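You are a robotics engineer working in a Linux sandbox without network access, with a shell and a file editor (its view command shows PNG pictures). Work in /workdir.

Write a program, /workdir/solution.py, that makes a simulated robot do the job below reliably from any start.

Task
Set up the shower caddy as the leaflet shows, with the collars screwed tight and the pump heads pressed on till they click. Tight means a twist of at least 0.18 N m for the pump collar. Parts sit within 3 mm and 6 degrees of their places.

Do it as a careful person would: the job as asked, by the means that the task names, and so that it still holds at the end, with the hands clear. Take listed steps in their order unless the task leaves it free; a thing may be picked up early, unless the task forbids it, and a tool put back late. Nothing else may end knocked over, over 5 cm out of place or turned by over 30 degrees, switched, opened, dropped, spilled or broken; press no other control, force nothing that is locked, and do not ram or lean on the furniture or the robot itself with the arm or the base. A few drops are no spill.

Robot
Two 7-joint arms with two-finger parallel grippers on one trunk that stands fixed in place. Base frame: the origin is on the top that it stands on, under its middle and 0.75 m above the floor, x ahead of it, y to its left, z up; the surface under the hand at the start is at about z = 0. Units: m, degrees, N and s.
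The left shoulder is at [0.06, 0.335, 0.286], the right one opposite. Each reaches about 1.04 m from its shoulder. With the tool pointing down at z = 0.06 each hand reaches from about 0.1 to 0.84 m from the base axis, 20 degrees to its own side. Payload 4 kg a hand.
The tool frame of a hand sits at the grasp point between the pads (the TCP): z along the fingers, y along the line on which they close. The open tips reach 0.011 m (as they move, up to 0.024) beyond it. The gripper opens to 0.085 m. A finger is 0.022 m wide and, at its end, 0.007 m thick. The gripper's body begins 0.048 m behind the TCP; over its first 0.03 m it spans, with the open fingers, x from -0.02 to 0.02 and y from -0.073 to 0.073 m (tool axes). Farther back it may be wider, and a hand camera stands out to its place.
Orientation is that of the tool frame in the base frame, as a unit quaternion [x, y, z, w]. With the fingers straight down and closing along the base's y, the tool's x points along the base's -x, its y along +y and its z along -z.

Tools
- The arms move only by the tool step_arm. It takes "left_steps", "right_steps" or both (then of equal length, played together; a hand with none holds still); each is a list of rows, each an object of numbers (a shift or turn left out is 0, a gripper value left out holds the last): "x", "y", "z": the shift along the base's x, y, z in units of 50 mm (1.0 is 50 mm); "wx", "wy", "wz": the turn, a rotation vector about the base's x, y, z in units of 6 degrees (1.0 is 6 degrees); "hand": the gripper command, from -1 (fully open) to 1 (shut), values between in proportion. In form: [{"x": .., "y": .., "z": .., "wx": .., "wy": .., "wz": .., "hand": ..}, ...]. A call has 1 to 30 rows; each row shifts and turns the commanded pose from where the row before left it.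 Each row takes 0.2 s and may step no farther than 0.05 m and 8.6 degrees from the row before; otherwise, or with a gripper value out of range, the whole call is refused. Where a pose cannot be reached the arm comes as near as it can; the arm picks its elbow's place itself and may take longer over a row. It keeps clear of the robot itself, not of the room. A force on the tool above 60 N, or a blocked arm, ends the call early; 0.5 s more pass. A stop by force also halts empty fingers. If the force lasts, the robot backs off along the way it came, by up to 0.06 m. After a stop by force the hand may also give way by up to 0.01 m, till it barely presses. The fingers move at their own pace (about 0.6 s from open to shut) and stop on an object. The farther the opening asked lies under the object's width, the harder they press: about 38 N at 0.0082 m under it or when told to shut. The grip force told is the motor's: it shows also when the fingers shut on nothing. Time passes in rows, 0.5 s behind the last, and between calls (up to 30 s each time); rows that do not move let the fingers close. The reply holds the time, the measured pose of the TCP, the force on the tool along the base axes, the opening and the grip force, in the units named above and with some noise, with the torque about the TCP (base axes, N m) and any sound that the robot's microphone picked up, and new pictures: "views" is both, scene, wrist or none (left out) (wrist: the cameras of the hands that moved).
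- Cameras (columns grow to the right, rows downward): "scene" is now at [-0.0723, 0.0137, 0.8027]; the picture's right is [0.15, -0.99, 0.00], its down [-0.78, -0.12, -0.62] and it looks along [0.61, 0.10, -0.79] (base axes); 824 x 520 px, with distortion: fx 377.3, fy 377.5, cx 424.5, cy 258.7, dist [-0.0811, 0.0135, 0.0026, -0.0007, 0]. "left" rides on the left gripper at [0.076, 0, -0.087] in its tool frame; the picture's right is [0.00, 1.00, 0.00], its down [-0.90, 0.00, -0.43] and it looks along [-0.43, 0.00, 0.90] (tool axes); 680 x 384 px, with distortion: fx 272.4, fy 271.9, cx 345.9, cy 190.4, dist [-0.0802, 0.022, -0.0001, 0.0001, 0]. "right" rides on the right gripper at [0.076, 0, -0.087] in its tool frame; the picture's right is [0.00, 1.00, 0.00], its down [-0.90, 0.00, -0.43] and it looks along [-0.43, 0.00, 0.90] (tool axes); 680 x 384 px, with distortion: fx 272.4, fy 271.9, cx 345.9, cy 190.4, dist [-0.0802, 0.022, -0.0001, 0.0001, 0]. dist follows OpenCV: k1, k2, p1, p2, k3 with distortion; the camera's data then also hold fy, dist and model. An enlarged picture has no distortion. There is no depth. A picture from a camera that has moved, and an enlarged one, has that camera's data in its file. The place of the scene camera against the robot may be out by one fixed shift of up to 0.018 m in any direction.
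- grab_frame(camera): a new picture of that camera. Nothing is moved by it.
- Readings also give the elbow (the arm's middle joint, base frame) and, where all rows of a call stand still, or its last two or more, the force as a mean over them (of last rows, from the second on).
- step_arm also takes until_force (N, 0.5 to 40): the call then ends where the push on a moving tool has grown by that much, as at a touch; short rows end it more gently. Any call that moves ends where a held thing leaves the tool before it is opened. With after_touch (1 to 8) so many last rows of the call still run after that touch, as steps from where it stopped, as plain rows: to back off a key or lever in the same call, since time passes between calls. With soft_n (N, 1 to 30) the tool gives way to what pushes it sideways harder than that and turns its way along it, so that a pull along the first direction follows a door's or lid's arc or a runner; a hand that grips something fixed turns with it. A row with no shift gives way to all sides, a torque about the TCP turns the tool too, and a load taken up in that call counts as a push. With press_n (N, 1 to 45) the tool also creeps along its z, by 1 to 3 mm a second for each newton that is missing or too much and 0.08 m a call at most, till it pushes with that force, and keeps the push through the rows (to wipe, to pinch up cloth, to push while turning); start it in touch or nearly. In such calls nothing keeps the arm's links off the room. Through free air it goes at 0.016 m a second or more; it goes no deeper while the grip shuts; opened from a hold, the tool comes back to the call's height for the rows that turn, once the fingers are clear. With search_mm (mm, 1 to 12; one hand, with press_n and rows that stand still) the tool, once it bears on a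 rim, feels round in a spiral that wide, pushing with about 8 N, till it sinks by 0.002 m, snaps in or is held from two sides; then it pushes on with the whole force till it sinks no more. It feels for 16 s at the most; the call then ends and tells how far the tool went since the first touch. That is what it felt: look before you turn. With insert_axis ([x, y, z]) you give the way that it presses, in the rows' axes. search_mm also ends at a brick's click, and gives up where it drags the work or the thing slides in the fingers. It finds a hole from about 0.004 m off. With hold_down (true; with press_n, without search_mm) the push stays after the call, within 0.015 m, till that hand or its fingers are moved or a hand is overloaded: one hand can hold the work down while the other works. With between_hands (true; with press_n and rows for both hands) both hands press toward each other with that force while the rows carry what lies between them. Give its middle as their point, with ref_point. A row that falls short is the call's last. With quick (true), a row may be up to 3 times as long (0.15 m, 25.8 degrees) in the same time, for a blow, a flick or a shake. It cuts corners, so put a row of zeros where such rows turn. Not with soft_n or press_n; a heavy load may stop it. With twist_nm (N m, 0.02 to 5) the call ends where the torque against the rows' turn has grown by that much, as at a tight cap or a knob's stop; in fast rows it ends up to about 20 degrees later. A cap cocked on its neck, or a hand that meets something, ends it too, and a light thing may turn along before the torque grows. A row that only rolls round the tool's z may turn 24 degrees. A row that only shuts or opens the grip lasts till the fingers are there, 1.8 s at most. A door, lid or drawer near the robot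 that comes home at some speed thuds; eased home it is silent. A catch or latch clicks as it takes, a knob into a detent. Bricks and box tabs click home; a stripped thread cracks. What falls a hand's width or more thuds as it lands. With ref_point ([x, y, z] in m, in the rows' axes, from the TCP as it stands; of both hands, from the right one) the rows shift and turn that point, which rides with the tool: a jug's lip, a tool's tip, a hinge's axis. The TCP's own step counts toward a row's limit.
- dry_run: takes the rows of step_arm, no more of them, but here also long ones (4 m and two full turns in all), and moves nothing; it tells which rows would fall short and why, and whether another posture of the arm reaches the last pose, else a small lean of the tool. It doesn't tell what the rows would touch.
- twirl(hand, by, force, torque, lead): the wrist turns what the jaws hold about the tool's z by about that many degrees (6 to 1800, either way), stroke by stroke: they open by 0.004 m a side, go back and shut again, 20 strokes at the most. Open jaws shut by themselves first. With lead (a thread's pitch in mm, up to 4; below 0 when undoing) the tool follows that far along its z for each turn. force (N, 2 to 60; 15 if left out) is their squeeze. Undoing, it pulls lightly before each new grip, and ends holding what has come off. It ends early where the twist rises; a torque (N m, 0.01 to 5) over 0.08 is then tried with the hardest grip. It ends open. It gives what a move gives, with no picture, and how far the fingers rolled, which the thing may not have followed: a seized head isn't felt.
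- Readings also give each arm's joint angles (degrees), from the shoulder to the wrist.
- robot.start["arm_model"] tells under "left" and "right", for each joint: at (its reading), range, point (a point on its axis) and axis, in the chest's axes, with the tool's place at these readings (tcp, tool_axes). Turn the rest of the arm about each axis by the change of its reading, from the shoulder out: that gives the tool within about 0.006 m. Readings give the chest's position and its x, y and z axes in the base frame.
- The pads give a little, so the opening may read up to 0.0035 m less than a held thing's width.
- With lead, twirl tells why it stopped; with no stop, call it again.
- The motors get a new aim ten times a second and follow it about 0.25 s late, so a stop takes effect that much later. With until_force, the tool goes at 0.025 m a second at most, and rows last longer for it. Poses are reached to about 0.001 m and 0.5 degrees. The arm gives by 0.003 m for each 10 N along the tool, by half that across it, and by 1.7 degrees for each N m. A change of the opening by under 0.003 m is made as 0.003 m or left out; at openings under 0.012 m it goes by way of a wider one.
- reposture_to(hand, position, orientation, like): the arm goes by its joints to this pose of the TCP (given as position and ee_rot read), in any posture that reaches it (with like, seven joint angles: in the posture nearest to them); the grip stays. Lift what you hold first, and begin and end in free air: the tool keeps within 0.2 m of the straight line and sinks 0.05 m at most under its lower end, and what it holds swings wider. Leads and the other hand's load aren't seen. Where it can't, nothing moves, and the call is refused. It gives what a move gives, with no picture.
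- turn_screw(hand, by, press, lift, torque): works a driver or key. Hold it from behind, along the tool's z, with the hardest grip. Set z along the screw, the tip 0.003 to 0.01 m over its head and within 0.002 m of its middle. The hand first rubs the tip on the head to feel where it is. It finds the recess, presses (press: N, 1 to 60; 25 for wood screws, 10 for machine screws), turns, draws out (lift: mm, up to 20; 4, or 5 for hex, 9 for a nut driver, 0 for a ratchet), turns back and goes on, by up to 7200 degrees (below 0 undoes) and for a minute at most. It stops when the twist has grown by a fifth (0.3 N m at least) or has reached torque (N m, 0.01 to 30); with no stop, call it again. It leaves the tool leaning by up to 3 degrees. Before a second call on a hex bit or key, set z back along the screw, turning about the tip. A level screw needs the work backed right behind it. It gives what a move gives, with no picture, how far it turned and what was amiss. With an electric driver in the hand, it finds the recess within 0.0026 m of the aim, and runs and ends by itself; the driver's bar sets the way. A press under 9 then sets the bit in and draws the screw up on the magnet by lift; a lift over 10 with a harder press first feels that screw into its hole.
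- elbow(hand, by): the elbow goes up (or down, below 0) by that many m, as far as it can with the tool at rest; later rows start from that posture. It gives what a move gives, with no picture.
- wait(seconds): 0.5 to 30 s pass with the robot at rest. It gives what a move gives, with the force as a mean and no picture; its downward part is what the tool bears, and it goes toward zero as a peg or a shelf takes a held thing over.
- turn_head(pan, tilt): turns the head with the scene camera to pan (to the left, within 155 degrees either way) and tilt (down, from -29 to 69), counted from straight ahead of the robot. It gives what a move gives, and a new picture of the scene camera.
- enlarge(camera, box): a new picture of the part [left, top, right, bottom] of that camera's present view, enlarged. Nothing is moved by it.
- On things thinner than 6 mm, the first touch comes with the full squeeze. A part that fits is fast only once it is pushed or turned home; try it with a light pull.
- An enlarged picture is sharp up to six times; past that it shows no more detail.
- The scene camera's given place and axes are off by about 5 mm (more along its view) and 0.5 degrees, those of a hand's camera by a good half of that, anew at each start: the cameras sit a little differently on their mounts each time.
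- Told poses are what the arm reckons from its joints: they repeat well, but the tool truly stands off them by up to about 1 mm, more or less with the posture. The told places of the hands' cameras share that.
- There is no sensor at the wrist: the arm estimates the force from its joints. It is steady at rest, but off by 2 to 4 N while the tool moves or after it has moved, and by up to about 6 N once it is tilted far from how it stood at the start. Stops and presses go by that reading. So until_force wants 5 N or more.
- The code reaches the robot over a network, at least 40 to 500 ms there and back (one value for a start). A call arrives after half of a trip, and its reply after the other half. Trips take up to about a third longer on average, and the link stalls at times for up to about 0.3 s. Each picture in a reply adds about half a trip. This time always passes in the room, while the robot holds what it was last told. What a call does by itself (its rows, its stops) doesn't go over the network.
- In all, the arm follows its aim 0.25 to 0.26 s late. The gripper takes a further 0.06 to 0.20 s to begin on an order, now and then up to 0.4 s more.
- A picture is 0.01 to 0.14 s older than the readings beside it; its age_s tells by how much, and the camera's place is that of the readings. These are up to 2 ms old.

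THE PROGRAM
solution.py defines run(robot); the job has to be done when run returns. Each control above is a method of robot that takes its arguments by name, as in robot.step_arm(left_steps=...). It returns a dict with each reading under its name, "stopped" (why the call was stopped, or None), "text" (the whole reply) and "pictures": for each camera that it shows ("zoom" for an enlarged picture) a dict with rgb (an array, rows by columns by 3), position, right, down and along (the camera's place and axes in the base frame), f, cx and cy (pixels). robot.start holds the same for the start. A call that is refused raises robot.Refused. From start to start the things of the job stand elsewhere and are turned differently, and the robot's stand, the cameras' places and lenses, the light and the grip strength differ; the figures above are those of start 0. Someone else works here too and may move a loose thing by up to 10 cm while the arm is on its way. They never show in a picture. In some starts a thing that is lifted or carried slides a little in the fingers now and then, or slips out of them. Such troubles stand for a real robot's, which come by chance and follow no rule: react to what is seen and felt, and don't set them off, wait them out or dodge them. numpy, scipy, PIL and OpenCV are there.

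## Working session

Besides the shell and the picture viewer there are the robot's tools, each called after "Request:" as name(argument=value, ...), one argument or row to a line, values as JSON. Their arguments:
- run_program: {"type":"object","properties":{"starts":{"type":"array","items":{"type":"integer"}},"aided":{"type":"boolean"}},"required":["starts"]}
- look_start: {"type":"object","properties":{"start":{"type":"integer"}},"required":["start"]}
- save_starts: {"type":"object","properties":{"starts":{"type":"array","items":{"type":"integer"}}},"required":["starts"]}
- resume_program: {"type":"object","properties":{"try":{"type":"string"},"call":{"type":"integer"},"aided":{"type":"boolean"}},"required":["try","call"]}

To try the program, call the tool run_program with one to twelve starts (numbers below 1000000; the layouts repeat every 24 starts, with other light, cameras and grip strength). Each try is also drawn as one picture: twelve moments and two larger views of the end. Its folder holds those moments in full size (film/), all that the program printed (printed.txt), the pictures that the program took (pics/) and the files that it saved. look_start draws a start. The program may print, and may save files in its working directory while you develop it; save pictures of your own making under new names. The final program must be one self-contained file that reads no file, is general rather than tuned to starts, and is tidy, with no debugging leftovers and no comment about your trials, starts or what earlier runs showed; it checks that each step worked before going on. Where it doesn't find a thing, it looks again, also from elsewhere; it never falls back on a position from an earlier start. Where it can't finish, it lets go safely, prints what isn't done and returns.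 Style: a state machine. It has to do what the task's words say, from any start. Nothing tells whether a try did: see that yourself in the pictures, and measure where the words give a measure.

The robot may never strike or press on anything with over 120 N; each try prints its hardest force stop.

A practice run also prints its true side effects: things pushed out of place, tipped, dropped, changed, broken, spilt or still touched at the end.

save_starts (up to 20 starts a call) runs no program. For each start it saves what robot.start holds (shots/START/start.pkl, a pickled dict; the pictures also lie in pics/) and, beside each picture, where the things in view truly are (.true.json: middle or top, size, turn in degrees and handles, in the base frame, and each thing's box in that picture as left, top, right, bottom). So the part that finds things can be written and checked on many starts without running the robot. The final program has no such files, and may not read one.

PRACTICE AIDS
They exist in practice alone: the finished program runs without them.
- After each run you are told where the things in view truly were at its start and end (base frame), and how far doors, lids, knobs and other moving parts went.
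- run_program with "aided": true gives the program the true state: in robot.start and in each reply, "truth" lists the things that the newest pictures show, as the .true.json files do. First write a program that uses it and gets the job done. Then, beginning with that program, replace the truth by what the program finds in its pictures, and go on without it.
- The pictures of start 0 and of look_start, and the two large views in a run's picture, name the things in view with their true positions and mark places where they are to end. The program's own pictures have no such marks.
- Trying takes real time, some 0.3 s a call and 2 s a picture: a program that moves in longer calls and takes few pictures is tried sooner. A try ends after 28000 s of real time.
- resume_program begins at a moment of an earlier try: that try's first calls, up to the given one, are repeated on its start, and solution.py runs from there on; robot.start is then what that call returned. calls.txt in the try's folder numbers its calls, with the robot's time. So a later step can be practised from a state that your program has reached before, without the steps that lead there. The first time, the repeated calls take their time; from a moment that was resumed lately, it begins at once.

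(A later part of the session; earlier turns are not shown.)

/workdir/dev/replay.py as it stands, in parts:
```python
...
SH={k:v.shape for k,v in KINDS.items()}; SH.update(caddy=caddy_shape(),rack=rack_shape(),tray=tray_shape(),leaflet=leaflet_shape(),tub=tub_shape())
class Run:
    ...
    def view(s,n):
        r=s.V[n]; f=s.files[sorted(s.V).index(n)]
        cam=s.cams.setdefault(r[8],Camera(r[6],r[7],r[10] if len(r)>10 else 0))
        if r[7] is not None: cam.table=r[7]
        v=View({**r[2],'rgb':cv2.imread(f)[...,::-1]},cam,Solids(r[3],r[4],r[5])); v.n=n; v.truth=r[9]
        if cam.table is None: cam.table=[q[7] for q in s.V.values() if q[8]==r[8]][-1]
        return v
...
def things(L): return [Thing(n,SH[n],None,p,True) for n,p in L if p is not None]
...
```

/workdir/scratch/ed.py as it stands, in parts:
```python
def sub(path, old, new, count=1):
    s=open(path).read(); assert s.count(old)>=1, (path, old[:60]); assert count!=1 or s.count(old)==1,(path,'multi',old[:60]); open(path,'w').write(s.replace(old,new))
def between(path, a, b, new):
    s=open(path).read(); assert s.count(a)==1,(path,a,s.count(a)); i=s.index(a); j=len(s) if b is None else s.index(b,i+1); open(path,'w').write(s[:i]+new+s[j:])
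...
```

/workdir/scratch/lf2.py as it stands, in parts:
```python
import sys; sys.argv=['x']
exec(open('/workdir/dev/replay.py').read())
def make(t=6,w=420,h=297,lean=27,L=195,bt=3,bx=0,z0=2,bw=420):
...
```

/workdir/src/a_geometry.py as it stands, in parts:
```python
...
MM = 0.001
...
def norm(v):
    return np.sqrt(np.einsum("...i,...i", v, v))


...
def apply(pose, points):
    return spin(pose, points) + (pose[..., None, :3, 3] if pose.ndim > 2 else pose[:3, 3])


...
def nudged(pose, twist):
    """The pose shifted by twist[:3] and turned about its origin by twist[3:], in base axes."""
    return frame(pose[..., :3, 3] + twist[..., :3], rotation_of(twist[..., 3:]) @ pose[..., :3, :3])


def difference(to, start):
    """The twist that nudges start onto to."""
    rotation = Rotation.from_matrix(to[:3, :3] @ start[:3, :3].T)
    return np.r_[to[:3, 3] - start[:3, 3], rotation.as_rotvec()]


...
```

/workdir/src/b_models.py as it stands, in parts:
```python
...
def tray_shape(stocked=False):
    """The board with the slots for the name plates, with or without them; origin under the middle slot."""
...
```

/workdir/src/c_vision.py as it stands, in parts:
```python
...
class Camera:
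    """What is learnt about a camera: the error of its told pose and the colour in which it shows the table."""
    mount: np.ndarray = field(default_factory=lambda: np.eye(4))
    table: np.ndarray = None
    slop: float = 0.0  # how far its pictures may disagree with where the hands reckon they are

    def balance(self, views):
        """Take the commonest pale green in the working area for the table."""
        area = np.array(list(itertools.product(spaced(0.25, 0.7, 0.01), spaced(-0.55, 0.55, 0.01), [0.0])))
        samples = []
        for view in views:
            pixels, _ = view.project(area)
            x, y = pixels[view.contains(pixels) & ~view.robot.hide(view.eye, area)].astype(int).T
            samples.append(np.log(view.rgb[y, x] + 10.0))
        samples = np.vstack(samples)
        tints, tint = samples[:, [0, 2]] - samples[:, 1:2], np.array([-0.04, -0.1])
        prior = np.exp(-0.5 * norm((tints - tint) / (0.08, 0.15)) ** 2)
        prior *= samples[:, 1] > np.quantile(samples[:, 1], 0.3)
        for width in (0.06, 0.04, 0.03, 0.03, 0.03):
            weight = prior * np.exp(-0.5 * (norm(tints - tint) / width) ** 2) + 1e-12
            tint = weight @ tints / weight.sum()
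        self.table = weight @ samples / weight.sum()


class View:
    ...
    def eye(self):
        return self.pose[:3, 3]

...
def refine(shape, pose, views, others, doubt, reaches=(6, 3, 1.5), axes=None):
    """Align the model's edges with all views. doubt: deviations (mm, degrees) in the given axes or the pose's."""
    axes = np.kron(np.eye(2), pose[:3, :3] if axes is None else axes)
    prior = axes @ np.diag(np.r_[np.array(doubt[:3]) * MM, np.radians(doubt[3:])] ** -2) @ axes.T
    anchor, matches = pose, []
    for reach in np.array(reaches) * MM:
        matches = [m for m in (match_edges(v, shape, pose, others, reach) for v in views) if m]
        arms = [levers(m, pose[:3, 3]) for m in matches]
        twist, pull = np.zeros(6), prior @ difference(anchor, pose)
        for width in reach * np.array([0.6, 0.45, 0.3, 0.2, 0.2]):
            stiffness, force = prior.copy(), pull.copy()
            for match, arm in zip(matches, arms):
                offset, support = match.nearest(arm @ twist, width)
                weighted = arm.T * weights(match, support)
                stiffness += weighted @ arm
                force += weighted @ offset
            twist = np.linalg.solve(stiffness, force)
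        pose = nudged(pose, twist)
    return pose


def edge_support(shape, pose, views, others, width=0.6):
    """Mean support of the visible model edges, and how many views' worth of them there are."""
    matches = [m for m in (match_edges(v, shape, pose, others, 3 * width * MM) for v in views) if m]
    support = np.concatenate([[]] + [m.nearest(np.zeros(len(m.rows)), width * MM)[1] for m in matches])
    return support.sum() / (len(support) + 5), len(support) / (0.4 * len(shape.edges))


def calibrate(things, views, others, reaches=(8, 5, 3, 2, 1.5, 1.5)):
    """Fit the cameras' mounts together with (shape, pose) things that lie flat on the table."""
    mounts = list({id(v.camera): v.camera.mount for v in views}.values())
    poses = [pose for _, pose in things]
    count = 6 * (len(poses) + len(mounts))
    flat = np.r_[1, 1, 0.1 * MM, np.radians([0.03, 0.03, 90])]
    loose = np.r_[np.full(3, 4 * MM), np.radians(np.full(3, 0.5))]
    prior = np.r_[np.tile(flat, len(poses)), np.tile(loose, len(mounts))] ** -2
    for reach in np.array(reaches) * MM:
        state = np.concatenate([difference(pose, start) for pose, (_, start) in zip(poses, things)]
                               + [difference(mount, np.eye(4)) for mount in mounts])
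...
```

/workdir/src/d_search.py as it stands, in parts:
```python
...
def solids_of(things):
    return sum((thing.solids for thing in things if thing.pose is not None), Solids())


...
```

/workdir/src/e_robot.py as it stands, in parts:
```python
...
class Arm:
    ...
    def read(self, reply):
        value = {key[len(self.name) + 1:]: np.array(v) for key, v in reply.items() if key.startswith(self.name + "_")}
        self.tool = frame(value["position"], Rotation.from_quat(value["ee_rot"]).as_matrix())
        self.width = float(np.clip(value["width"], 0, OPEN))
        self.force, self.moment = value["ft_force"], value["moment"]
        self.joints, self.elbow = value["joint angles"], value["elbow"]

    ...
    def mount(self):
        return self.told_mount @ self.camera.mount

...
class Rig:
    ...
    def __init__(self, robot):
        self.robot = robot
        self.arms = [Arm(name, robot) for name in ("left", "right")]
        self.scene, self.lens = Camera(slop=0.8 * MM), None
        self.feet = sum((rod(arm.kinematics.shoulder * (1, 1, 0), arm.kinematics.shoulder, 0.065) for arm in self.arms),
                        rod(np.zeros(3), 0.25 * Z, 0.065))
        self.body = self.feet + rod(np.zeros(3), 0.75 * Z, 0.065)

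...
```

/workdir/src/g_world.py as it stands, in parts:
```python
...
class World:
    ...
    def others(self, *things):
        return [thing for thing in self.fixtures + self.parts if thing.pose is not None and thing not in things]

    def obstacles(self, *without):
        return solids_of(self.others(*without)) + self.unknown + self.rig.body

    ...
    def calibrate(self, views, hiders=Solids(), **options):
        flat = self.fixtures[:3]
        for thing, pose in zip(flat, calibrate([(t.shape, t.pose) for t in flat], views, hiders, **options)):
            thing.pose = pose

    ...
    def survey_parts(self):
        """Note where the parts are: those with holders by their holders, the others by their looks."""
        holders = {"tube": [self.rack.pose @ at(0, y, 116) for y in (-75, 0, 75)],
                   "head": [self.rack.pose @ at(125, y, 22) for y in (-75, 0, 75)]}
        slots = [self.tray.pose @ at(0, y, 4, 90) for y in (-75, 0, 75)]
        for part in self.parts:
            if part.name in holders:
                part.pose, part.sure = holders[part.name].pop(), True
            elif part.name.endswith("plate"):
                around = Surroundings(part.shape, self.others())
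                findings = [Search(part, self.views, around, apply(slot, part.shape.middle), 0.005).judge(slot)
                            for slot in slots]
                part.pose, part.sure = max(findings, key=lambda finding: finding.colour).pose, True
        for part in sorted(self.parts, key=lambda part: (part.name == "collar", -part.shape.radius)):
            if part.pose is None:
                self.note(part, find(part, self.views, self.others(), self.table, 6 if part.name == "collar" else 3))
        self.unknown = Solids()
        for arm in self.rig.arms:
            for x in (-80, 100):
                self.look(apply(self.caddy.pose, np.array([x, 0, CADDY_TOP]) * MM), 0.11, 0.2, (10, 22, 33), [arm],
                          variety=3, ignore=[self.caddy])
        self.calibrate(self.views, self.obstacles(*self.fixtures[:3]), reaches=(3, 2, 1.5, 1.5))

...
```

```bash
cd /workdir; cat src/h_job.py
```

```text
# -------------------------------------------------------------------- the job

POCKET_FLOOR = 8.0
THREAD = 9.2 * MM  # how far a collar sinks as it is screwed on
CLICK = 4.5 * MM  # how far a pump head sinks as it clicks on
TWIST = 0.33  # N m: well over what counts as tight
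TRIES = 12  # setbacks that one step may have


class State(enum.Enum):
    SURVEY = enum.auto()  # find everything and correct the cameras
    CHOOSE = enum.auto()  # turn to the leaflet's next step
    FIND = enum.auto()  # make sure of a part for it
    PLAN = enum.auto()  # pick arm, grip and way
    DRAG = enum.auto()  # slide a part that no hand can take
    APPROACH = enum.auto()  # go to the part and see that it is there
    GRASP = enum.auto()
    CARRY = enum.auto()
    OFFER = enum.auto()  # hold the part out for the other hand
    ALIGN = enum.auto()  # measure the part in the fingers against its seat
    LOWER = enum.auto()
    RELEASE = enum.auto()
    CHECK = enum.auto()  # see that the part sits
    TIGHTEN = enum.auto()  # a collar
    PRESS = enum.auto()  # a pump head, till it clicks
    TURN = enum.auto()  # a pump head, till its nozzle points to the slots
    SET_DOWN = enum.auto()  # put a badly held part on the table
    RECOVER = enum.auto()
    INSPECT = enum.auto()  # look over the whole caddy
    FINISH = enum.auto()
    DONE = enum.auto()


@dataclass(eq=False)
class Step:
    """One line of the leaflet, for one part."""
    kind: Kind
    seat: np.ndarray  # in the caddy's frame
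    entry: float  # from this far above the place where it is let go, the part goes straight down
    slack: float  # it has gone in once it is this near to that place
    guide: "Step" = None  # the earlier step whose part it has to meet
    drop: float = 0.0  # how far above its seat it is let go
    fastening: State = None  # what brings it down from there, if it does not fall by itself
    part: Thing = None  # once one sits there
    fast: bool = False  # screwed tight or clicked on
    done: bool = False
    tries: int = 0


def leaflet_steps():
    kinds = make_kinds()
    bottles = [Step(kinds[colour + " bottle"], at(x, ROW_Y, POCKET_FLOOR), 0.031, 0.010)
               for colour, x in zip(ORDER, BOTTLE_X)]
    tubes = [Step(kinds["tube"], bottle.seat @ at(z=111.4), 0.108, 0.008, bottle) for bottle in bottles]
    collars = [Step(kinds["collar"], bottle.seat @ at(z=97.5), 0.048, 0.004, bottle, THREAD, State.TIGHTEN)
               for bottle in bottles]
    heads = [Step(kinds["head"], bottle.seat @ at(z=136.5, yaw=-90), 0.0145, 0.0035, bottle, CLICK, State.PRESS)
             for bottle in bottles]
    plates = [Step(kinds[colour + " plate"], at(x, SLOT_Y, 18), 0.016, 0.004, drop=0.005)
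              for colour, x in zip(ORDER, BOTTLE_X)]
    dish = Step(kinds["dish"], at(DISH_X, 0, 22), 0.017, 0.004)
    grid = Step(kinds["grid"], dish.seat @ at(z=15), 0.016, 0.004, dish)
    soap = Step(kinds["soap"], grid.seat @ at(z=15), 0.012, 0.012)
    brush = Step(kinds["brush"], at(BRUSH_X, ROW_Y, POCKET_FLOOR), 0.031, 0.010)
    return bottles + tubes + collars + heads + plates + [dish, grid, soap, brush]


class Job:
    """The state machine. Each state is the method of its name, which returns the next state or raises a Setback."""

    def __init__(self, robot):
        self.rig, self.steps = Rig(robot), leaflet_steps()
        self.world = World(self.rig, [Thing(step.kind.name, step.kind.shape) for step in self.steps])
        self.step = self.steps[0]
        self.part = self.move = self.slide = None
        self.given = None  # the station at which a hand holds the part out
        self.target = None  # the pose at which the part is let go
        self.surveyed = self.inspected = self.given_up = False

    @property
    def holder(self):
        return next((arm for arm in self.rig.arms if arm.load), None)

    @property
    def loose_parts(self):
        return [part for part in self.world.parts if part.name == self.step.kind.name and part not in self.world.placed]

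    @property
    def seat(self):
        return self.world.caddy.pose @ self.step.seat

    @property
    def resting_pose(self):
        """Where the step's part should be once it is let go."""
        return raised(self.seat, self.step.drop if self.step.fastening and not self.step.fast else 0)

    def after(self, setback):
        """The state that follows a setback."""
        print(f"{self.step.kind.name}: {setback}")
        self.step.tries += 1
        if self.step.tries > TRIES + 3:
            return State.DONE
        self.given_up = self.step.tries > TRIES
        return State.RECOVER if self.surveyed else State.FINISH if self.given_up else State.SURVEY

    def survey(self):
        for arm in self.rig.arms:
            arm.straight(raised(arm.tool, 0.40 - arm.tool[2, 3]))
        for arm in self.rig.arms:
            arm.reposture(arm.home)
        self.world.survey_fixtures()
        self.world.survey_parts()
        self.surveyed = True
        return State.CHOOSE

    def choose(self):
        open_steps = [step for step in self.steps if not step.done]
        if not open_steps:
            return State.FINISH if self.inspected else State.INSPECT
        self.step = open_steps[0]
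        return State.CHECK if self.step.part else State.FIND

    def find(self):
        step, loose = self.step, self.loose_parts
        if not any(part.sure for part in loose):
            self.world.seek(min(loose, key=lambda part: (part.pose is None, part.last is None)))
        for part in loose:
            if part.sure and self.verdict(part.pose):
                step.part = part
                self.world.placed.append(part)
                return State.CHECK
        return State.PLAN

    def held_station(self):
        """The station at which the holding arm now is."""
        arm = self.holder
        grip = self.step.kind.measured(Grip(inverse(arm.hold), arm.width, 0))
        return in_air(arm, grip, arm.tool)

    def moves_in_hand(self, poses, entry):
        """Plans that bring the held part to one of some poses."""
        take, part = self.held_station(), self.holder.load
        leaves = Stations(self.world.space(take.arm, part), [take.grip], poses, entry, 0.008)
        return [Plan(leave.cost, part, take.grip.tool, take, leave) for leave in leaves.each_pose()]

    def plan(self):
        step, kind, arms, holder = self.step, self.step.kind, self.rig.arms, self.holder
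        parts = [holder.load] if holder else [part for part in self.loose_parts if part.sure]
        goals, whim = raised(self.seat, step.drop) @ kind.symmetries, 0.3 * step.tries
        spaces = {part: {arm: self.world.space(arm, part) for arm in arms} for part in parts}
        takes, leaves = {}, {}
        for part, arm in itertools.product(parts, arms):
            space = spaces[part][arm]
            takes[part, arm] = Stations(space, kind.grips + kind.pickups, part.pose @ kind.symmetries, kind.lift, 0.018)
            leaves[part, arm] = Stations(space, kind.grips, goals, step.entry, 0.008)

        def direct():
            if holder:
                return self.moves_in_hand(goals, step.entry)
            return heapq.merge(*(transfers(part, takes[part, arm], leaves[part, arm], whim,
                                           0.3 * (arm.error(arm.home) < 0.02)) for part, arm in takes))

        def by_both_hands():
            for part in parts:
                first = [self.held_station()] if holder else [s for arm in arms for s in takes[part, arm].each_grip()]
                last = [station for arm in arms for station in leaves[part, arm].each_grip()]
                yield from hand_overs(part, kind, first, last, spaces[part], whim)

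        for move in itertools.chain(itertools.islice(direct(), 25), itertools.islice(by_both_hands(), 25)):
            if rehearse(move, spaces[move.part]):
                self.move, self.part = move, move.part
                return State.CARRY if holder else State.APPROACH
        if holder:
            return State.SET_DOWN
        for self.part in parts:
            self.slide = next(drags(self.part, kind, spaces[self.part], self.world.table), None)
            if self.slide:
                return State.DRAG
        for part in parts:
            part.sure = False
        raise Setback("there is no way to move it")

    def confirm(self, arm):
        """See that the part is still where it was, and measure its pose."""
        part, world = self.part, self.world
        world.views = self.rig.stereo(arm, dome(part.middle, 1.2 * part.shape.radius + 0.01))
        flat = not self.holder and np.abs(part.pose[2, :3]).max() > 0.9999
        finding = world.sight(part, world.views, (2, 2, 0.3, 0.5, 0.5, 3) if flat else (2, 2, 1, 2, 2, 3), axes=np.eye(3))
        if finding.support > (0.3 if finding.colour > 0.1 else SURE):
            part.pose = finding.pose
        elif not self.holder:
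            part.lose()
            raise Setback("it is not where it was")

    def drag(self):
        (arm, first, last), part = self.slide, self.part
        self.step.tries += 1
        if not self.world.travel(arm, raised(first, 0.025), SHUT, tries=200):
            raise Setback("there is no way to it")
        self.confirm(arm)
        part.sure, self.world.views = False, []
        if arm.feel(raised(first, -0.006), -Z):
            shift = (last - first)[:3, 3]
            arm.step(as_rows(arm.tool, paced(arm.tool, shifted(arm.tool, shift), stride=0.004)),
                     press_n=10, insert_axis=[0, 0, -1])
            part.pose = shifted(part.pose, (arm.tool - first)[:3, 3] * (1, 1, 0))
        arm.straight(raised(arm.tool, 0.028), 0.015)
        return State.FIND

    def approach(self):
        move = self.move
        if not self.world.travel(move.arm, backed(self.part.pose @ move.grasp, move.take.back), move.take.opening, 200):
            raise Setback("there is no way to it")
        self.confirm(move.arm)
        return State.GRASP

    def grasp(self):
        move, part, giver = self.move, self.part, self.holder
        arm, take, tool = move.arm, move.take, part.pose @ move.grasp
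        self.world.views = []
        met = arm.feel(tool, tool[:3, 2], force=8) and arm.error(tool) > 0.004
        if not met:
            arm.grip(0)
        if met or not -4.5 * MM < arm.width - take.grip.width < 2.5 * MM:
            arm.grip(take.opening)
            arm.straight(backed(tool, take.back), 0.015)
            part.sure = bool(giver)
            raise Setback("the fingers met something on the way" if met else "the fingers missed it")
        planned = inverse(move.grasp)  # the pads centre the part and square it; the rest stays as it was
        arm.load, arm.hold = part, nudged(planned, difference(inverse(arm.tool) @ part.pose, planned) * (1, 0, 1, 0, 1, 0))
        arm.held_width = arm.width
        if giver:
            self.let_go(giver, self.given)
            self.world.park(giver)
        else:
            arm.straight(raised(arm.tool, take.rise), 0.015)
        return State.CARRY

    def let_go(self, arm, station):
        arm.load = None
        arm.grip(station.opening)
        arm.straight(backed(arm.tool, station.back), 0.02)
        self.world.views = []

    def carry(self):
        move, arm = self.move, self.move.arm
        if not self.world.travel(arm, raised(move.goal @ inverse(arm.hold), move.leave.rise), tries=200):
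            raise Setback("there is no way to carry it")
        return State.OFFER if move.then else State.ALIGN

    def offer(self):
        arm, part = self.move.arm, self.part
        views = self.rig.stereo(arm, dome(part.middle, 1.2 * part.shape.radius + 0.01))
        self.world.sight_load(arm, views, self.step.kind.wobble)
        self.given, self.move = self.move.leave, self.move.then
        return State.APPROACH

    def align(self):
        arm, step, part, world = self.move.arm, self.step, self.part, self.world
        symmetry = inverse(raised(self.seat, step.drop)) @ self.move.goal
        for _ in range(3):
            views = self.rig.stereo(arm, np.vstack([apply(part.pose, part.shape.hull),
                                                    dome(apply(self.seat, part.shape.middle), part.shape.radius + 0.025)]))
            if world.sight_load(arm, views, step.kind.wobble).support < 0.25:
                raise Setback("it does not show in the fingers as it should")
            caddy = world.sight(world.caddy, views[:1], (1.5, 1.5, 0.5, 0.1, 0.1, 0.5))
            if caddy.support < 0.3 and caddy.seen > 0.03:
                world.relocate_caddy()
                raise Setback("the caddy is not where it was")
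            world.move_caddy(levelled(caddy.pose, 0))
            seat = self.seat
            if step.guide:
                guide = world.sight(step.guide.part, views[:1], (1, 1, 0.3, 0.1, 0.1, 0.5))
                seat = shifted(seat, (guide.pose - step.guide.part.pose)[:3, 3] * (1, 1, 0))
            self.target = raised(seat, step.drop) @ symmetry
            tool = self.target @ inverse(arm.hold)
            if arm.error(raised(tool, step.entry)) < 4 * MM:
                break
            space = world.space(arm, part)
            if space.room(raised(tool, np.linspace(0, step.entry, 4)), arm.width) < 0.3:
                raise Setback("it has slid too far in the fingers")
            arm.straight(raised(tool, step.entry), 0.01)
        return State.LOWER

    @property
    def height(self):
        """How far the held part still is above the place where it is let go."""
        return (self.part.pose - self.target)[2, 3]

    def lower(self):
        arm, step = self.move.arm, self.step
        tool, firm = self.target @ inverse(arm.hold), step.fastening is State.PRESS
        arm.heard = ""
        if not arm.feel(raised(tool, step.entry - 0.005), -Z):
            arm.feel(raised(tool, -0.003), -Z)
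        if firm:
            arm.push_down(17, 1.6)
        if self.height > step.slack:
            arm.push_down(17 if firm else 10, 1, search_mm=4)
        if firm:
            arm.push_down(3, 1)
        arm.check_load()
        step.fast = firm and "snap" in arm.heard
        if self.height > step.slack and not step.fast:
            arm.straight(raised(arm.tool, step.entry - self.height), 0.015)
            raise Setback("it does not go in")
        return State.RELEASE

    def release(self):
        self.step.part = self.part
        self.world.placed.append(self.part)
        self.part.pose = self.resting_pose
        self.let_go(self.move.arm, self.move.leave)
        return State.CHECK

    def verdict(self, pose):
        """The state that follows if the step's part is at this pose; None if it is out of its place."""
        step, off = self.step, inverse(self.seat) @ pose
        if step.kind.sits(pose, self.seat) and (step.fast or not step.fastening):
            return State.CHOOSE
        leaning = angle_between(off[:3, 2], Z) > (14 if step.fastening is State.PRESS else 6)
        if not step.fastening or leaning or norm(off[:2, 3]) > 4 * MM or not -3 * MM < off[2, 3] < step.drop + 5 * MM:
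            return None
        if step.fastening is State.PRESS and step.fast and abs(heading(off[:3, 0])) > 3:
            return State.TURN
        return step.fastening

    def check(self):
        step, part, world = self.step, self.step.part, self.world
        part.pose = self.resting_pose
        middle, radius = part.middle, 1.2 * part.shape.radius + 0.02
        arm = min(self.rig.arms, key=lambda arm: norm(arm.tool[:3, 3] - middle))
        if norm(arm.tool[:3, 3] - middle) < 0.15:
            world.views.append(self.rig.shoot(arm, dome(middle, radius)))
        else:
            world.look(middle, radius, 0.25, (10, 22, 33, 45), ignore=[part])
        world.views.append(self.rig.glance(dome(middle, radius)))
        starts = [part.pose @ at(yaw=yaw) for yaw in (range(-24, 25, 6) if step.fastening is State.PRESS else [0])]
        finding = world.sight(part, world.views[-2:], (1.5, 1.5, 1.5, 3, 3, 3), starts)
        state = self.verdict(finding.pose) if finding.support > 0.35 else None
        if state is (step.fastening if step.fastening and not step.fast else State.CHOOSE):
            part.pose = finding.pose
        else:
            world.examine(part)
            state = self.verdict(part.pose) if part.sure else None
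        if step.fast and state is not State.CHOOSE:
            step.tries += 1
            if not state or step.tries > TRIES / 2:
                print(f"{part.name}: it is fast, but does not seem to sit quite right")
                state = State.CHOOSE
        if not state:
            world.placed.remove(part)
            part.last, step.part = self.resting_pose, None
            raise Setback("it does not sit in its place")
        if state is State.CHOOSE:
            part.pose, part.sure, step.done = self.seat, True, True
        return state

    def reach_over(self, place, depth, count, opening):
        """Bring the handier hand over a place, in one of count turns; gives it and its pose with the tips at depth."""
        tools = backed(place @ yawed(count) @ frame(rotation=DOWN), tip_reach(opening) - depth)
        options = [(cost + abs(arm.kinematics.solve(tool)[0][6]) / 100 + 3 * arm.error(tool), arm, tool)
                   for arm in self.rig.arms for tool, cost in zip(tools, posture_cost(arm.kinematics, tools))]
        for _, arm, tool in sorted(options, key=lambda option: option[0])[:8]:
            if self.world.travel(arm, raised(tool, 0.05 if opening > SHUT else 0.02), opening):
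                self.world.views, arm.heard = [], ""
                return arm, tool
        raise Setback("there is no way to get at it")

    def tighten(self):
        step, opening = self.step, 0.05
        arm, tool = self.reach_over(raised(self.seat, 0.012), 0, 24, opening)
        if not arm.feel(tool, -Z, force=8):
            for by in [-540] * step.fast + [720] * 3:  # one that is fast too high up is undone first
                text = arm.call("twirl", hand=arm.name, by=by, force=20, torque=TWIST, lead=3 * np.sign(by))["text"]
                step.fast = by > 0 and "rose to the torque" in text
                arm.grip(opening)
                if step.fast:
                    break
                arm.straight(frame(tool[:3, 3], arm.tool[:3, :3]))
        arm.straight(raised(arm.tool, 0.05), 0.015)
        if not step.fast:
            raise Setback("it does not get tight")
        return State.CHECK

    def press(self):
        step = self.step
        arm, tool = self.reach_over(raised(self.seat, HEAD_TOP + CLICK), 0, 12, SHUT)
        if arm.feel(raised(tool, -CLICK - 0.003), -Z):
            for force in (30, 45, 45):
                if "snap" not in arm.heard:
                    arm.push_down(force, 2)
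            step.fast = step.fast or "snap" in arm.heard or (tool - arm.tool)[2, 3] > CLICK - MM
        arm.follow(paced(arm.tool, raised(tool, 0.012), stride=0.01))
        arm.grip(0.04)
        if not step.fast:
            raise Setback("it does not click")
        return State.CHECK

    def turn(self):
        yaw, opening = heading((inverse(self.seat) @ self.step.part.pose)[:3, 0]), 0.04
        arm, tool = self.reach_over(raised(self.seat, HEAD_TOP) @ at(yaw=yaw), 0.012, 2, opening)
        if not arm.feel(tool, -Z, force=8):
            arm.grip(0)
            arm.step(as_rows(arm.tool, paced(arm.tool, arm.tool @ at(yaw=yaw))) + [{}, {}])
            arm.grip(opening)
        arm.straight(raised(arm.tool, 0.025), 0.015)
        return State.CHECK

    def set_down(self):
        arm, part, world = self.holder, self.holder.load, self.world
        places = list(resting_places(part, part.middle, world.table, world.obstacles(part)))
        for fall, poses in itertools.product((0, 0.012, 0.03), places):
            for move in self.moves_in_hand(raised(poses, fall), 0.02)[:3]:
                if world.travel(arm, move.leave.above):
                    arm.feel(raised(move.leave.tool, -0.005), -Z)
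                    self.let_go(arm, move.leave)
                    part.lose()
                    return State.FINISH if self.given_up else State.FIND
        raise Setback("there is no place to put it down")

    def recover(self):
        for arm in self.rig.arms:
            if arm.load:
                arm.grip(0)
                if not arm.has_load:
                    arm.load.lose()
                    arm.load, self.world.views = None, []
        if self.holder:
            self.world.park(self.rig.other(self.holder))
            return State.SET_DOWN if self.given_up else State.PLAN
        return State.FINISH if self.given_up else State.CHOOSE

    def inspect(self):
        world, self.inspected = self.world, True
        world.views = []
        for _ in range(3):
            world.look(world.caddy.middle + 0.04 * Z, 0.19, 0.36, (22, 33, 45), ignore=[world.caddy, *world.placed])
        for step in self.steps:
            part = step.part
            support, seen = edge_support(part.shape, part.pose, world.views, solids_of(world.others(part)), 1.0)
            step.done = support > 0.3 or seen < 0.3
        return State.CHOOSE

    def finish(self):
        for arm in sorted(self.rig.arms, key=lambda arm: arm.tool[2, 3]):
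            self.world.park(arm)
        return State.DONE


def run(robot):
    job, state = Job(robot), State.SURVEY
    while state is not State.DONE:
        try:
            state = getattr(job, state.name.lower())()
        except (Setback, robot.Refused, ValueError) as setback:
            state = job.after(setback)
    undone = [step.kind.name for step in job.steps if not step.done]
    print("not done: " + ", ".join(undone) if undone else "the caddy is set up")
```

```bash
cd /workdir; cat dev/hook.py dev/replay.py dev/base.py dev/only.py build.sh scratch/ed.py; grep -h "mount" runs/017_start*/log.txt | cut -c1-200
```

```text
# ---- development logging (not part of the final program)
import pickle as _pickle, time as _time, traceback as _tb
_LOG = open('log.txt', 'w'); _REC = []; _ST = dict(n=0, t=0, truth=None, t0=_time.time())
def _log(*a):
    print(f"[{_ST['n']} {_ST['t']:.0f}s]", *a, file=_LOG, flush=True)
def _p(p):
    return 'None' if p is None else f"{(p[:3,3]*1000).round(1).tolist()} y{heading(p[:3,0]):.1f} t{angle_between(p[:3,2],Z):.1f}"
def _r(v, k=1): return np.round(v, k).tolist()
class _Spy:
    def __init__(s, robot): s._r = robot; s.start = robot.start; s.Refused = robot.Refused
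    def __getattr__(s, name):
        f = getattr(s._r, name)
        def call(**k):
            try: r = f(**k)
            except s._r.Refused as e:
                _log('REFUSED', name, e); raise
            _ST['last'] = r; _ST['n'] += 1; _ST['t'] = r.get('t', _ST['t'])
            for pic in r.get('pictures', {}).values(): pic['n'] = _ST['n']
            if r.get('truth'): _ST['truth'] = r['truth']
            extra = [l for l in r['text'].split('\n') if l and not l.startswith(('t:', 'left_', 'right_', 'chest', 'head pan', 'truth', 'left joints allow', 'right joints allow'))] if name not in ('enlarge', 'grab_frame', 'turn_head') else []
            if r.get('stopped') or extra or name in ('elbow', 'reposture_to'):
                h = k.get('hand') or ('left' if 'left_steps' in k else 'right')
                _log('   ', name, h, {a: b for a, b in k.items() if not a.endswith('steps') and a not in ('hand', 'position', 'orientation', 'like')}, '|'.join(extra).replace('the force on the tool changed by as much as was asked; the commanded pose now lies on the row\'s line, as far along', 'FORCE')[:600], 'F', r.get(h + '_ft_force'), 'w', r.get(h + '_width'))
            return r
        return call
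_view_init = View.__init__
def _vi(s, picture, camera, robot=Solids()):
    _view_init(s, picture, camera, robot); s.n = picture.get('n', 0)
    if s.n: _REC.append(('view', s.n, {k: v for k, v in picture.items() if k != 'rgb'}, robot.poses, robot.halves, robot.rounds, camera.mount, camera.table, id(camera), _ST['truth'], camera.slop))
View.__init__ = _vi
def _wrap(cls, name, after):
    f = getattr(cls, name)
    def g(s, *a, **k):
        t = _time.time(); r = f(s, *a, **k); after(s, r, _time.time() - t, *a, **k); return r
    g.__name__ = name; setattr(cls, name, g)
def _truth(thing, pose=None):
    if not _ST['truth'] or thing.pose is None: return ''
    m = apply(thing.pose if pose is None else pose, thing.shape.middle)
    c = [t for t in _ST['truth'] if thing.name.split()[-1] in t['name'] and norm(np.array(t['centre']) - m) < 0.03]
    return f" TRUE{_r((np.array(c[0]['centre']) - m) * 1000)} t{c[0].get('tilt')} y{c[0].get('yaw')}" if c else ''
def _world(w): return [(t.name, None if t.pose is None else t.pose.copy()) for t in w.fixtures + w.parts]
def _sight(w, f, dt, thing, views, *a, **k):
    if 'quiet' in _ST: return _ST['quiet'].append(f)
    d = difference(f.pose, thing.pose); sol = solids_of(w.others(thing))
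    each = '/'.join('%.2f:%.1f' % edge_support(thing.shape, f.pose, [v], sol) for v in views)
    _log(f'  sight {thing.name} #{[v.n for v in views]} d{_r(d[:3]*1000)} r{_r(np.degrees(d[3:]))} p{f.support:.2f} ({each}) c{f.colour:.2f}' + _truth(thing, f.pose))
    for v in views: _REC.append(('sight', v.n, thing.name, thing.pose.copy(), f.pose, [(t.name, t.pose.copy()) for t in w.others(thing)], a, k, [v.n for v in views]))
_wrap(World, 'sight', _sight)
_wrap(World, 'note', lambda w, r, dt, part, f: _log(f'  note {part.name}', f and f'{_p(f.pose)} p{f.support:.2f} c{f.colour:.2f} s{f.score:.2f}' + _truth(part)))
_wrap(World, 'look', lambda w, r, dt, m, *a, **k: _log(f'  look {_r(m,2)} #{w.views and w.views[-1].n} eye {w.views and _r(w.views[-1].eye,2)} {dt:.0f}s'))
def _fix(w, r, dt):
    for t in w.fixtures: _log('  fixture', t.name, _p(t.pose), _truth(t))
    for c in [a.camera for a in w.rig.arms] + [w.rig.scene]: d = difference(c.mount, np.eye(4)); _log('  mount', _r(d[:3] * 1000), _r(np.degrees(d[3:]), 2))
_wrap(World, 'survey_fixtures', _fix); _wrap(World, 'survey_parts', _fix)
_wrap(Arm, 'feel', lambda a, r, dt, *x, **k: _log(f'  feel met={r} tool {_p(a.tool)} part {_p(a.load.pose) if a.load else ""} F{_r(a.force)}'))
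_wrap(Arm, 'grip', lambda a, r, dt, o: _log(f'  grip {o} w={a.width}'))
_wrap(Arm, 'push_down', lambda a, r, dt, *x, **k: _log(f'  push {x} {k} tool {_p(a.tool)} part {_p(a.load.pose) if a.load else ""} F{_r(a.force)}'))
_sl = World.sight_load
def _sight_load(w, arm, views, *a):
    _ST['quiet'] = []; before = arm.hold.copy(); part = arm.load; p0 = part.pose.copy(); f = _sl(w, arm, views, *a); q = _ST.pop('quiet')
    lo = q[-1]; dl = difference(inverse(arm.tool) @ lo.pose, before); sol = solids_of(w.others(part))
    each = '/'.join('%.2f:%.1f' % edge_support(part.shape, f.pose, [v], sol) for v in views)
    _log(f'  held {part.name} #{[v.n for v in views]} firm p{q[0].support:.2f} loose p{lo.support:.2f} {_r(dl[:3]*1000)} {_r(np.degrees(dl[3:]))} {"SLID" if f is lo else "firm"} ({each})' + _truth(part, f.pose))
    for v in views: _REC.append(('sight', v.n, part.name, p0, f.pose, [(t.name, t.pose.copy()) for t in w.others(part)], (), dict(tool=arm.tool.copy(), width=arm.width), [v.n for v in views]))
    return f
World.sight_load = _sight_load
def _mv(p):
    return f'{p.arm.name} cost {p.cost:.1f} lean {angle_between(p.take.grip.tool[:3,2],-Z):.0f} w {p.take.grip.width*1000:.0f} open {p.take.opening}/{p.leave.opening}' + (' THEN ' + _mv(p.then) if p.then else '')
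def _state(name):
    f = getattr(Job, name)
    def g(s):
        w = s.world; _ST['job'] = s
        _REC.append(('state', _ST['n'], name, _world(w), [(a.tool, a.joints, a.width) for a in s.rig.arms], w.table and w.table.sides, s.steps.index(s.step),
                     dict(sure=[t.sure for t in w.parts], steps=[(t.part and w.parts.index(t.part), t.fast, t.done) for t in s.steps], mounts=[(c.mount.copy(), c.table) for c in [s.rig.scene] + [a.camera for a in s.rig.arms]],
                          loads=[(a.load and w.parts.index(a.load), a.hold, a.held_width) for a in s.rig.arms])))
        if name not in ('choose', 'find', 'plan', 'approach', 'grasp', 'carry', 'align', 'lower', 'release', 'check'): _log('STATE', name)
        t = _time.process_time()
        try: r = f(s)
        except (Setback, ValueError) as e:
            _log('SETBACK', s.step.kind.name, 'in', name, ':', e if isinstance(e, Setback) else _tb.format_exc()); _pickle.dump(_REC, open('rec.pkl', 'wb')); raise
        if name == 'plan' and r in (State.APPROACH, State.CARRY):
            _log(f'== {s.step.kind.name} {_mv(s.move)} from {_p(s.part.pose)} cpu {_time.process_time()-t:.0f}s real {_time.time()-_ST["t0"]:.0f}s')
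        return r
    g.__name__ = name; setattr(Job, name, g)
for _n in State:
    if _n is not State.DONE: _state(_n.name.lower())
_run = run
def run(robot):
    _REC.append(('start', {k: v for k, v in robot.start.items()}))
    try: _run(_Spy(robot))
    except BaseException:
        _log(_tb.format_exc()); print(_tb.format_exc()[-400:])
    finally:
        _log('END real', round(_time.time() - _ST['t0']), 'cpu', round(_time.process_time()))
        _pickle.dump(_REC, open('rec.pkl', 'wb'))
exec(open('/workdir/dev/base.py').read())
import time,os
KINDS=make_kinds()
SH={k:v.shape for k,v in KINDS.items()}; SH.update(caddy=caddy_shape(),rack=rack_shape(),tray=tray_shape(),leaflet=leaflet_shape(),tub=tub_shape())
class Run:
    def __init__(s,name):
        s.dir=glob.glob(f'/workdir/runs/{name}*')[0] if not os.path.isdir('/workdir/runs/'+name) else '/workdir/runs/'+name
        s.R=pickle.load(open(s.dir+'/rec.pkl','rb')); s.V={r[1]:r for r in s.R if r[0]=='view'}; s.cams={}
        s.files=sorted((p for p in glob.glob(s.dir+'/pics/*.png') if not os.path.basename(p).startswith('000')),key=lambda p:int(os.path.basename(p).split('_')[0]))
    def view(s,n):
        r=s.V[n]; f=s.files[sorted(s.V).index(n)]
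        cam=s.cams.setdefault(r[8],Camera(r[6],r[7],r[10] if len(r)>10 else 0))
        if r[7] is not None: cam.table=r[7]
        v=View({**r[2],'rgb':cv2.imread(f)[...,::-1]},cam,Solids(r[3],r[4],r[5])); v.n=n; v.truth=r[9]
        if cam.table is None: cam.table=[q[7] for q in s.V.values() if q[8]==r[8]][-1]
        return v
    def sights(s,n): return [r for r in s.R if r[0]=='sight' and r[1]==n]
    def state(s,n): return [r for r in s.R if r[0]=='state' and r[1]<=n][-1]
def things(L): return [Thing(n,SH[n],None,p,True) for n,p in L if p is not None]
def overlay(run,n):
    v=run.view(n); im=v.rgb[...,::-1].copy()
    for r in run.sights(n): draw(v,[(SH[r[2]],r[4])],solids_of(things(r[5])),im=im)
    return im
def show(ims,labels,cols=3,w=520):
    sheet([cv2.resize(i,None,fx=min(w/i.shape[1],w*0.72/i.shape[0]),fy=min(w/i.shape[1],w*0.72/i.shape[0]),interpolation=cv2.INTER_AREA) for i in ims],cols,'/workdir/scratch/o.png',1,labels)
if __name__=='__main__' and 'replay' in sys.argv[0]:
    ims=[];lab=[]
    for a in sys.argv[1:]:
        if '_' in a: run=Run(a)
        else: ims.append(overlay(run,int(a))); lab.append(a)
    show(ims,lab,3 if len(ims)>4 else 2,520 if len(ims)>4 else 680); print('ok')
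import glob as _g
for _f in sorted(_g.glob('/workdir/src/[a-h]*.py'))+['/workdir/dev/tools.py']:
    exec(compile(open(_f).read(),_f,'exec'))


_init0 = Job.__init__
def _only(s, robot):
    _init0(s, robot)
    s.steps = [s.steps[int(i)] for i in open('/workdir/scratch/only.txt').read().split()]; s.step = s.steps[0]
Job.__init__ = _only
#!/bin/bash
# ./build.sh final | dev [extra.py]
cd /workdir
if [ "$1" = final ]; then cat src/*.py > solution.py; else cat src/*.py $2 dev/hook.py > solution.py; fi
python3 -m py_compile solution.py && wc -l solution.py
def sub(path, old, new, count=1):
    s=open(path).read(); assert s.count(old)>=1, (path, old[:60]); assert count!=1 or s.count(old)==1,(path,'multi',old[:60]); open(path,'w').write(s.replace(old,new))
def between(path, a, b, new):
    s=open(path).read(); assert s.count(a)==1,(path,a,s.count(a)); i=s.index(a); j=len(s) if b is None else s.index(b,i+1); open(path,'w').write(s[:i]+new+s[j:])
A,B,C,D,E,F,G,H=['/workdir/src/'+n+'.py' for n in 'a_geometry b_models c_vision d_search e_robot f_planning g_world h_job'.split()]
[40 96s]   mount [0.1, 1.7, 2.9] [0.23, 0.32, 0.15]
[40 96s]   mount [-0.4, -2.5, 6.8] [-0.15, -0.18, 0.15]
[40 96s]   mount [8.8, 6.3, 0.4] [-0.43, 0.77, -0.23]
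[49 119s]   mount [-0.1, 0.6, 3.4] [0.09, 0.37, 0.14]
[49 119s]   mount [-1.0, -2.6, 6.5] [-0.15, -0.12, 0.18]
[49 119s]   mount [0.0, 0.0, 0.0] [0.0, 0.0, 0.0]
[38 90s]   mount [-1.7, 0.2, -4.8] [0.12, 0.32, -0.35]
[38 90s]   mount [1.5, 0.9, -0.8] [-0.17, -0.04, -0.3]
[38 90s]   mount [1.1, 10.5, -10.5] [-0.67, -0.01, -0.38]
[47 112s]   mount [-2.5, -0.5, -4.6] [0.06, 0.36, -0.28]
[47 112s]   mount [0.3, 0.3, -1.4] [-0.24, 0.07, -0.21]
[47 112s]   mount [0.0, 0.0, 0.0] [0.0, 0.0, -0.0]
[38 98s]   mount [1.7, 1.4, -2.9] [0.14, 0.02, -0.08]
[38 98s]   mount [3.0, 2.2, 1.0] [-0.0, -0.04, 0.1]
[38 98s]   mount [-1.3, 12.1, -9.3] [-0.46, 0.19, -0.29]
[47 123s]   mount [1.5, 0.9, -3.0] [0.08, 0.03, -0.1]
[47 123s]   mount [2.7, 1.8, 0.8] [-0.04, 0.0, 0.06]
[47 123s]   mount [0.0, 0.0, 0.0] [0.0, 0.0, 0.0]
```

```bash
cd /workdir; export OMP_NUM_THREADS=1 OPENBLAS_NUM_THREADS=1
cat > scratch/e1.py <<'EOF'
exec(open('/workdir/scratch/ed.py').read())
sub(G,"self.calibrate(self.views, self.obstacles(*self.fixtures[:3]), reaches=(3, 2, 1.5, 1.5))","self.calibrate(self.views, solids_of(self.others(*self.fixtures[:3])), reaches=(3, 2, 1.5, 1.5))")
sub(C,"""    slop: float = 0.0  # how far its pictures may disagree with where the hands reckon they are
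""","""    slop: float = 0.0  # how far its pictures may disagree with where the hands reckon they are
    play: float = 4 * MM  # how far it may sit from its told place
""")
between(C,"    mounts = list({id(v.camera): v.camera.mount for v in views}.values())","    for reach in np.array(reaches) * MM:\n        state",
'''    cameras = list({id(view.camera): view.camera for view in views}.values())
    mounts, poses = [camera.mount for camera in cameras], [pose for _, pose in things]
    count = 6 * (len(poses) + len(mounts))
    flat = np.r_[1, 1, 0.1 * MM, np.radians([0.03, 0.03, 90])]
    loose = [np.repeat([camera.play, np.radians(0.5)], 3) for camera in cameras]
    prior = np.concatenate([flat] * len(poses) + loose) ** -2
''')
sub(E,"Camera(slop=0.8 * MM), None","Camera(slop=0.8 * MM, play=12 * MM), None")
EOF
python3 scratch/e1.py
cat > scratch/c1.py <<'EOF'
exec(open('/workdir/dev/replay.py').read().split("if __name__")[0])
for name in sys.argv[1:]:
    run=Run(name)
    st=[r for r in run.R if r[0]=='state' and r[2]=='choose'][0]
    ns=[n for n in sorted(run.V) if n<=st[1]]
    views=[run.view(n) for n in ns]
    T=things(st[3]); flat=T[:3]
    flat[2].shape=tray_shape()
    sc=[v for v in views if v.camera.slop]; cam=sc[0].camera; cam.play=0.012
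    m={'017_start22':([8.8, 6.3, 0.4],[-0.43, 0.77, -0.23]),'017_start3':([1.1, 10.5, -10.5],[-0.67, -0.01, -0.38]),'017_start6':([-1.3, 12.1, -9.3],[-0.46, 0.19, -0.29])}[name]
    cam.mount[:]=nudged(np.eye(4),np.r_[np.array(m[0])*MM,np.radians(m[1])])
    use=[v for v in views if v is not sc[0]]
    calibrate([(t.shape,t.pose) for t in flat],use,solids_of(T[3:]),reaches=(5,3,2,1.5,1.5))
    d=difference(cam.mount,np.eye(4)); print(name,(d[:3]*1000).round(1),np.degrees(d[3:]).round(2))
    for v in sc[1:]: print('  ',v.n,[ '%.2f:%.1f'%edge_support(t.shape,t.pose,[v],solids_of([o for o in T if o is not t])) for t in flat])
    pickle.dump(cam.mount,open(f'/workdir/scratch/mount_{name}.pkl','wb'))
    seen=set()
    for r in run.R:
        if r[0]=='sight' and len(r[8])==2 and tuple(r[8]+[r[2]]) not in seen and r[2]!='caddy':
            seen.add(tuple(r[8]+[r[2]]))
            vs=[run.view(n) for n in r[8]]; sol=solids_of(things(r[5])); sh=SH[r[2]]
            if not vs[1].camera.slop: continue
            p=refine(sh,r[3],vs,sol,(2,2,2,2,2,3),(4,2.5,1.5,1.2),np.eye(3))
            d=difference(p,r[3])
            mid=apply(p,sh.middle); c=[t for t in (vs[0].truth or []) if r[2].split()[-1] in t['name'] and norm(np.array(t['centre'])-mid)<0.03]
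            print('  ',r[8],r[2],'held' if 'tool' in r[7] else '    ',(d[:3]*1000).round(1),['%.2f:%.1f'%edge_support(sh,p,[v],sol) for v in vs],c and ((np.array(c[0]['centre'])-mid)*1000).round(1))
EOF
python3 scratch/c1.py 017_start6 017_start22 2>&1 | head -70
```

```text
017_start6 [-1.1 16.7 -8.4] [-0.18  0.16 -0.21]
   6 ['0.85:2.1', '0.68:0.2', '0.75:1.1']
   7 ['0.84:1.4', '0.68:1.5', '0.00:0.0']
   8 ['0.89:0.4', '0.00:0.0', '0.72:1.4']
   [49, 50] teal bottle      [ 0.1 -0.1  1. ] ['0.63:1.1', '0.77:1.1'] [ 0.5 -0.2 -0.2]
   [55, 56] teal bottle held [1. 0. 1.] ['0.81:0.9', '0.82:0.9'] [-0.   0.7 -0.5]
   [61, 62] teal bottle      [ 0.2  0.  -0.3] ['0.77:1.0', '0.79:1.0'] [0.2 0.3 0.1]
   [64, 65] tube      [ 0.9  0.1 -1.5] ['0.53:1.4', '0.69:1.3'] [0.3 0.5 1.5]
   [67, 68] tube      [ 0.5 -0.2 -1.2] ['0.56:1.3', '0.69:1.2'] [1.  0.6 1.3]
   [73, 74] tube held [-0.3 -0.4  0.1] ['0.69:1.2', '0.66:1.1'] [ 0.8  0.7 -0.1]
   [79, 80] tube      [ 0.7 -1.7 -0.4] ['0.49:1.2', '0.60:1.2'] [-0.5  0.7  0.1]
   [87, 88] tube      [-0.4 -0.2  0.1] ['0.51:1.2', '0.61:1.3'] [-0.5  0.9  0.1]
   [93, 94] tube held [-1.4 -0.3 -1.5] ['0.69:1.4', '0.63:1.3'] [ 2.1  0.2 -0.3]
   [99, 100] tube      [-0.5 -1.3 -0.5] ['0.51:1.2', '0.61:1.2'] [-0.3  0.1  0.1]
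   [102, 103] collar      [ 0.1 -0.  -0.8] ['0.68:1.3', '0.73:0.6'] [0.5 0.7 0.6]
   [108, 109] collar held [ 0.1 -0.3  0. ] ['0.59:1.1', '0.65:1.0'] [-0.1  0.4  0.4]
   [114, 115] collar      [ 0.3 -1.  -0.9] ['0.63:1.3', '0.62:1.3'] [-0.3 -0.3  0.9]
   [124, 125] collar      [ 0.4 -0.7 -0.7] ['0.63:1.3', '0.58:1.2'] [-0.2  0.4  0.9]
   [127, 128] head      [ 0.6 -0.6 -0.9] ['0.70:1.7', '0.59:1.5'] [0.2 0.6 1.3]
   [133, 134] head held [-0.1 -0.1 -0.2] ['0.72:1.6', '0.62:0.5'] [ 0.1 -0.1  1.1]
   [141, 142] head      [0.3 0.  1.4] ['0.72:1.7', '0.73:0.9'] [-0.1 -0.1  1. ]
   [155, 156] head      [-0.5  0.   0.1] ['0.51:1.7', '0.75:0.9'] [-1.7  2.4  0.6]
   [168, 169] head      [-0.4 -0.   0.2] ['0.72:1.7', '0.75:1.0'] [-0.4 -0.   0.6]
017_start22 [15.5 10.5  1.5] [-0.18  0.38 -0.19]
   6 ['0.83:2.1', '0.60:0.4', '0.82:1.2']
   7 ['0.00:0.0', '0.65:1.6', '0.00:0.0']
   8 ['0.84:1.7', '0.00:0.0', '0.80:1.5']
   [51, 52] teal bottle      [-0.1  0.1  0.7] ['0.77:1.1', '0.83:1.3'] [ 0.8 -0.6  0.2]
   [57, 58] teal bottle held [-0.1  0.9  1.2] ['0.83:0.9', '0.87:0.9'] [ 0.5 -0.3 -0.5]
   [63, 64] teal bottle      [ 0.5  0.5 -0.4] ['0.79:1.0', '0.85:1.1'] [ 0.4 -0.3  0.1]
   [66, 67] tube      [ 0.6 -0.1 -0.9] ['0.59:1.2', '0.64:1.9'] [ 0.6 -0.8  1. ]
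   [69, 70] tube      [ 0.6 -0.1 -0.6] ['0.60:1.3', '0.59:1.9'] [ 0.6 -0.9  0.7]
   [73, 74] tube      [-0.2 -0.1 -0.4] ['0.59:1.3', '0.68:1.6'] [ 1.7 -0.6  0.5]
   [116, 117] tube      [-0.4 -0.1 -1.4] ['0.59:1.3', '0.67:1.6'] [ 1.8 -0.5  0.5]
   [135, 136] tube      [-0.5  0.  -0.6] ['0.59:0.9', '0.63:1.6'] [ 2.2 -0.1  0.4]
   [153, 154] tube      [-0.9 -0.3 -0.7] ['0.49:1.9', '0.64:1.9'] [ 2.1 -0.3 -0.1]
   [175, 176] tube      [-0.1  0.3 -0.9] ['0.60:1.3', '0.66:1.8'] [ 0.8 -0.7  0.6]
   [194, 195] tube      [-0.   0.3 -1. ] ['0.68:0.9', '0.63:1.3'] [ 1.2 -0.6  0.9]
   [212, 213] tube      [-0.4  0.2 -0.9] ['0.56:1.3', '0.66:1.7'] [ 1.7 -0.7  0.6]
   [261, 262] tube      [ 0.2  0.2 -0.7] ['0.60:1.3', '0.61:1.6'] [ 0.7 -1.   0.7]
   [279, 280] tube      [-0.5  0.  -0.9] ['0.61:0.9', '0.65:1.5'] [ 1.9 -0.5  0.5]
   [295, 296] tube      [-0.2  0.1 -1.1] ['0.55:1.3', '0.68:1.7'] [ 1.4 -0.8  0.5]
```

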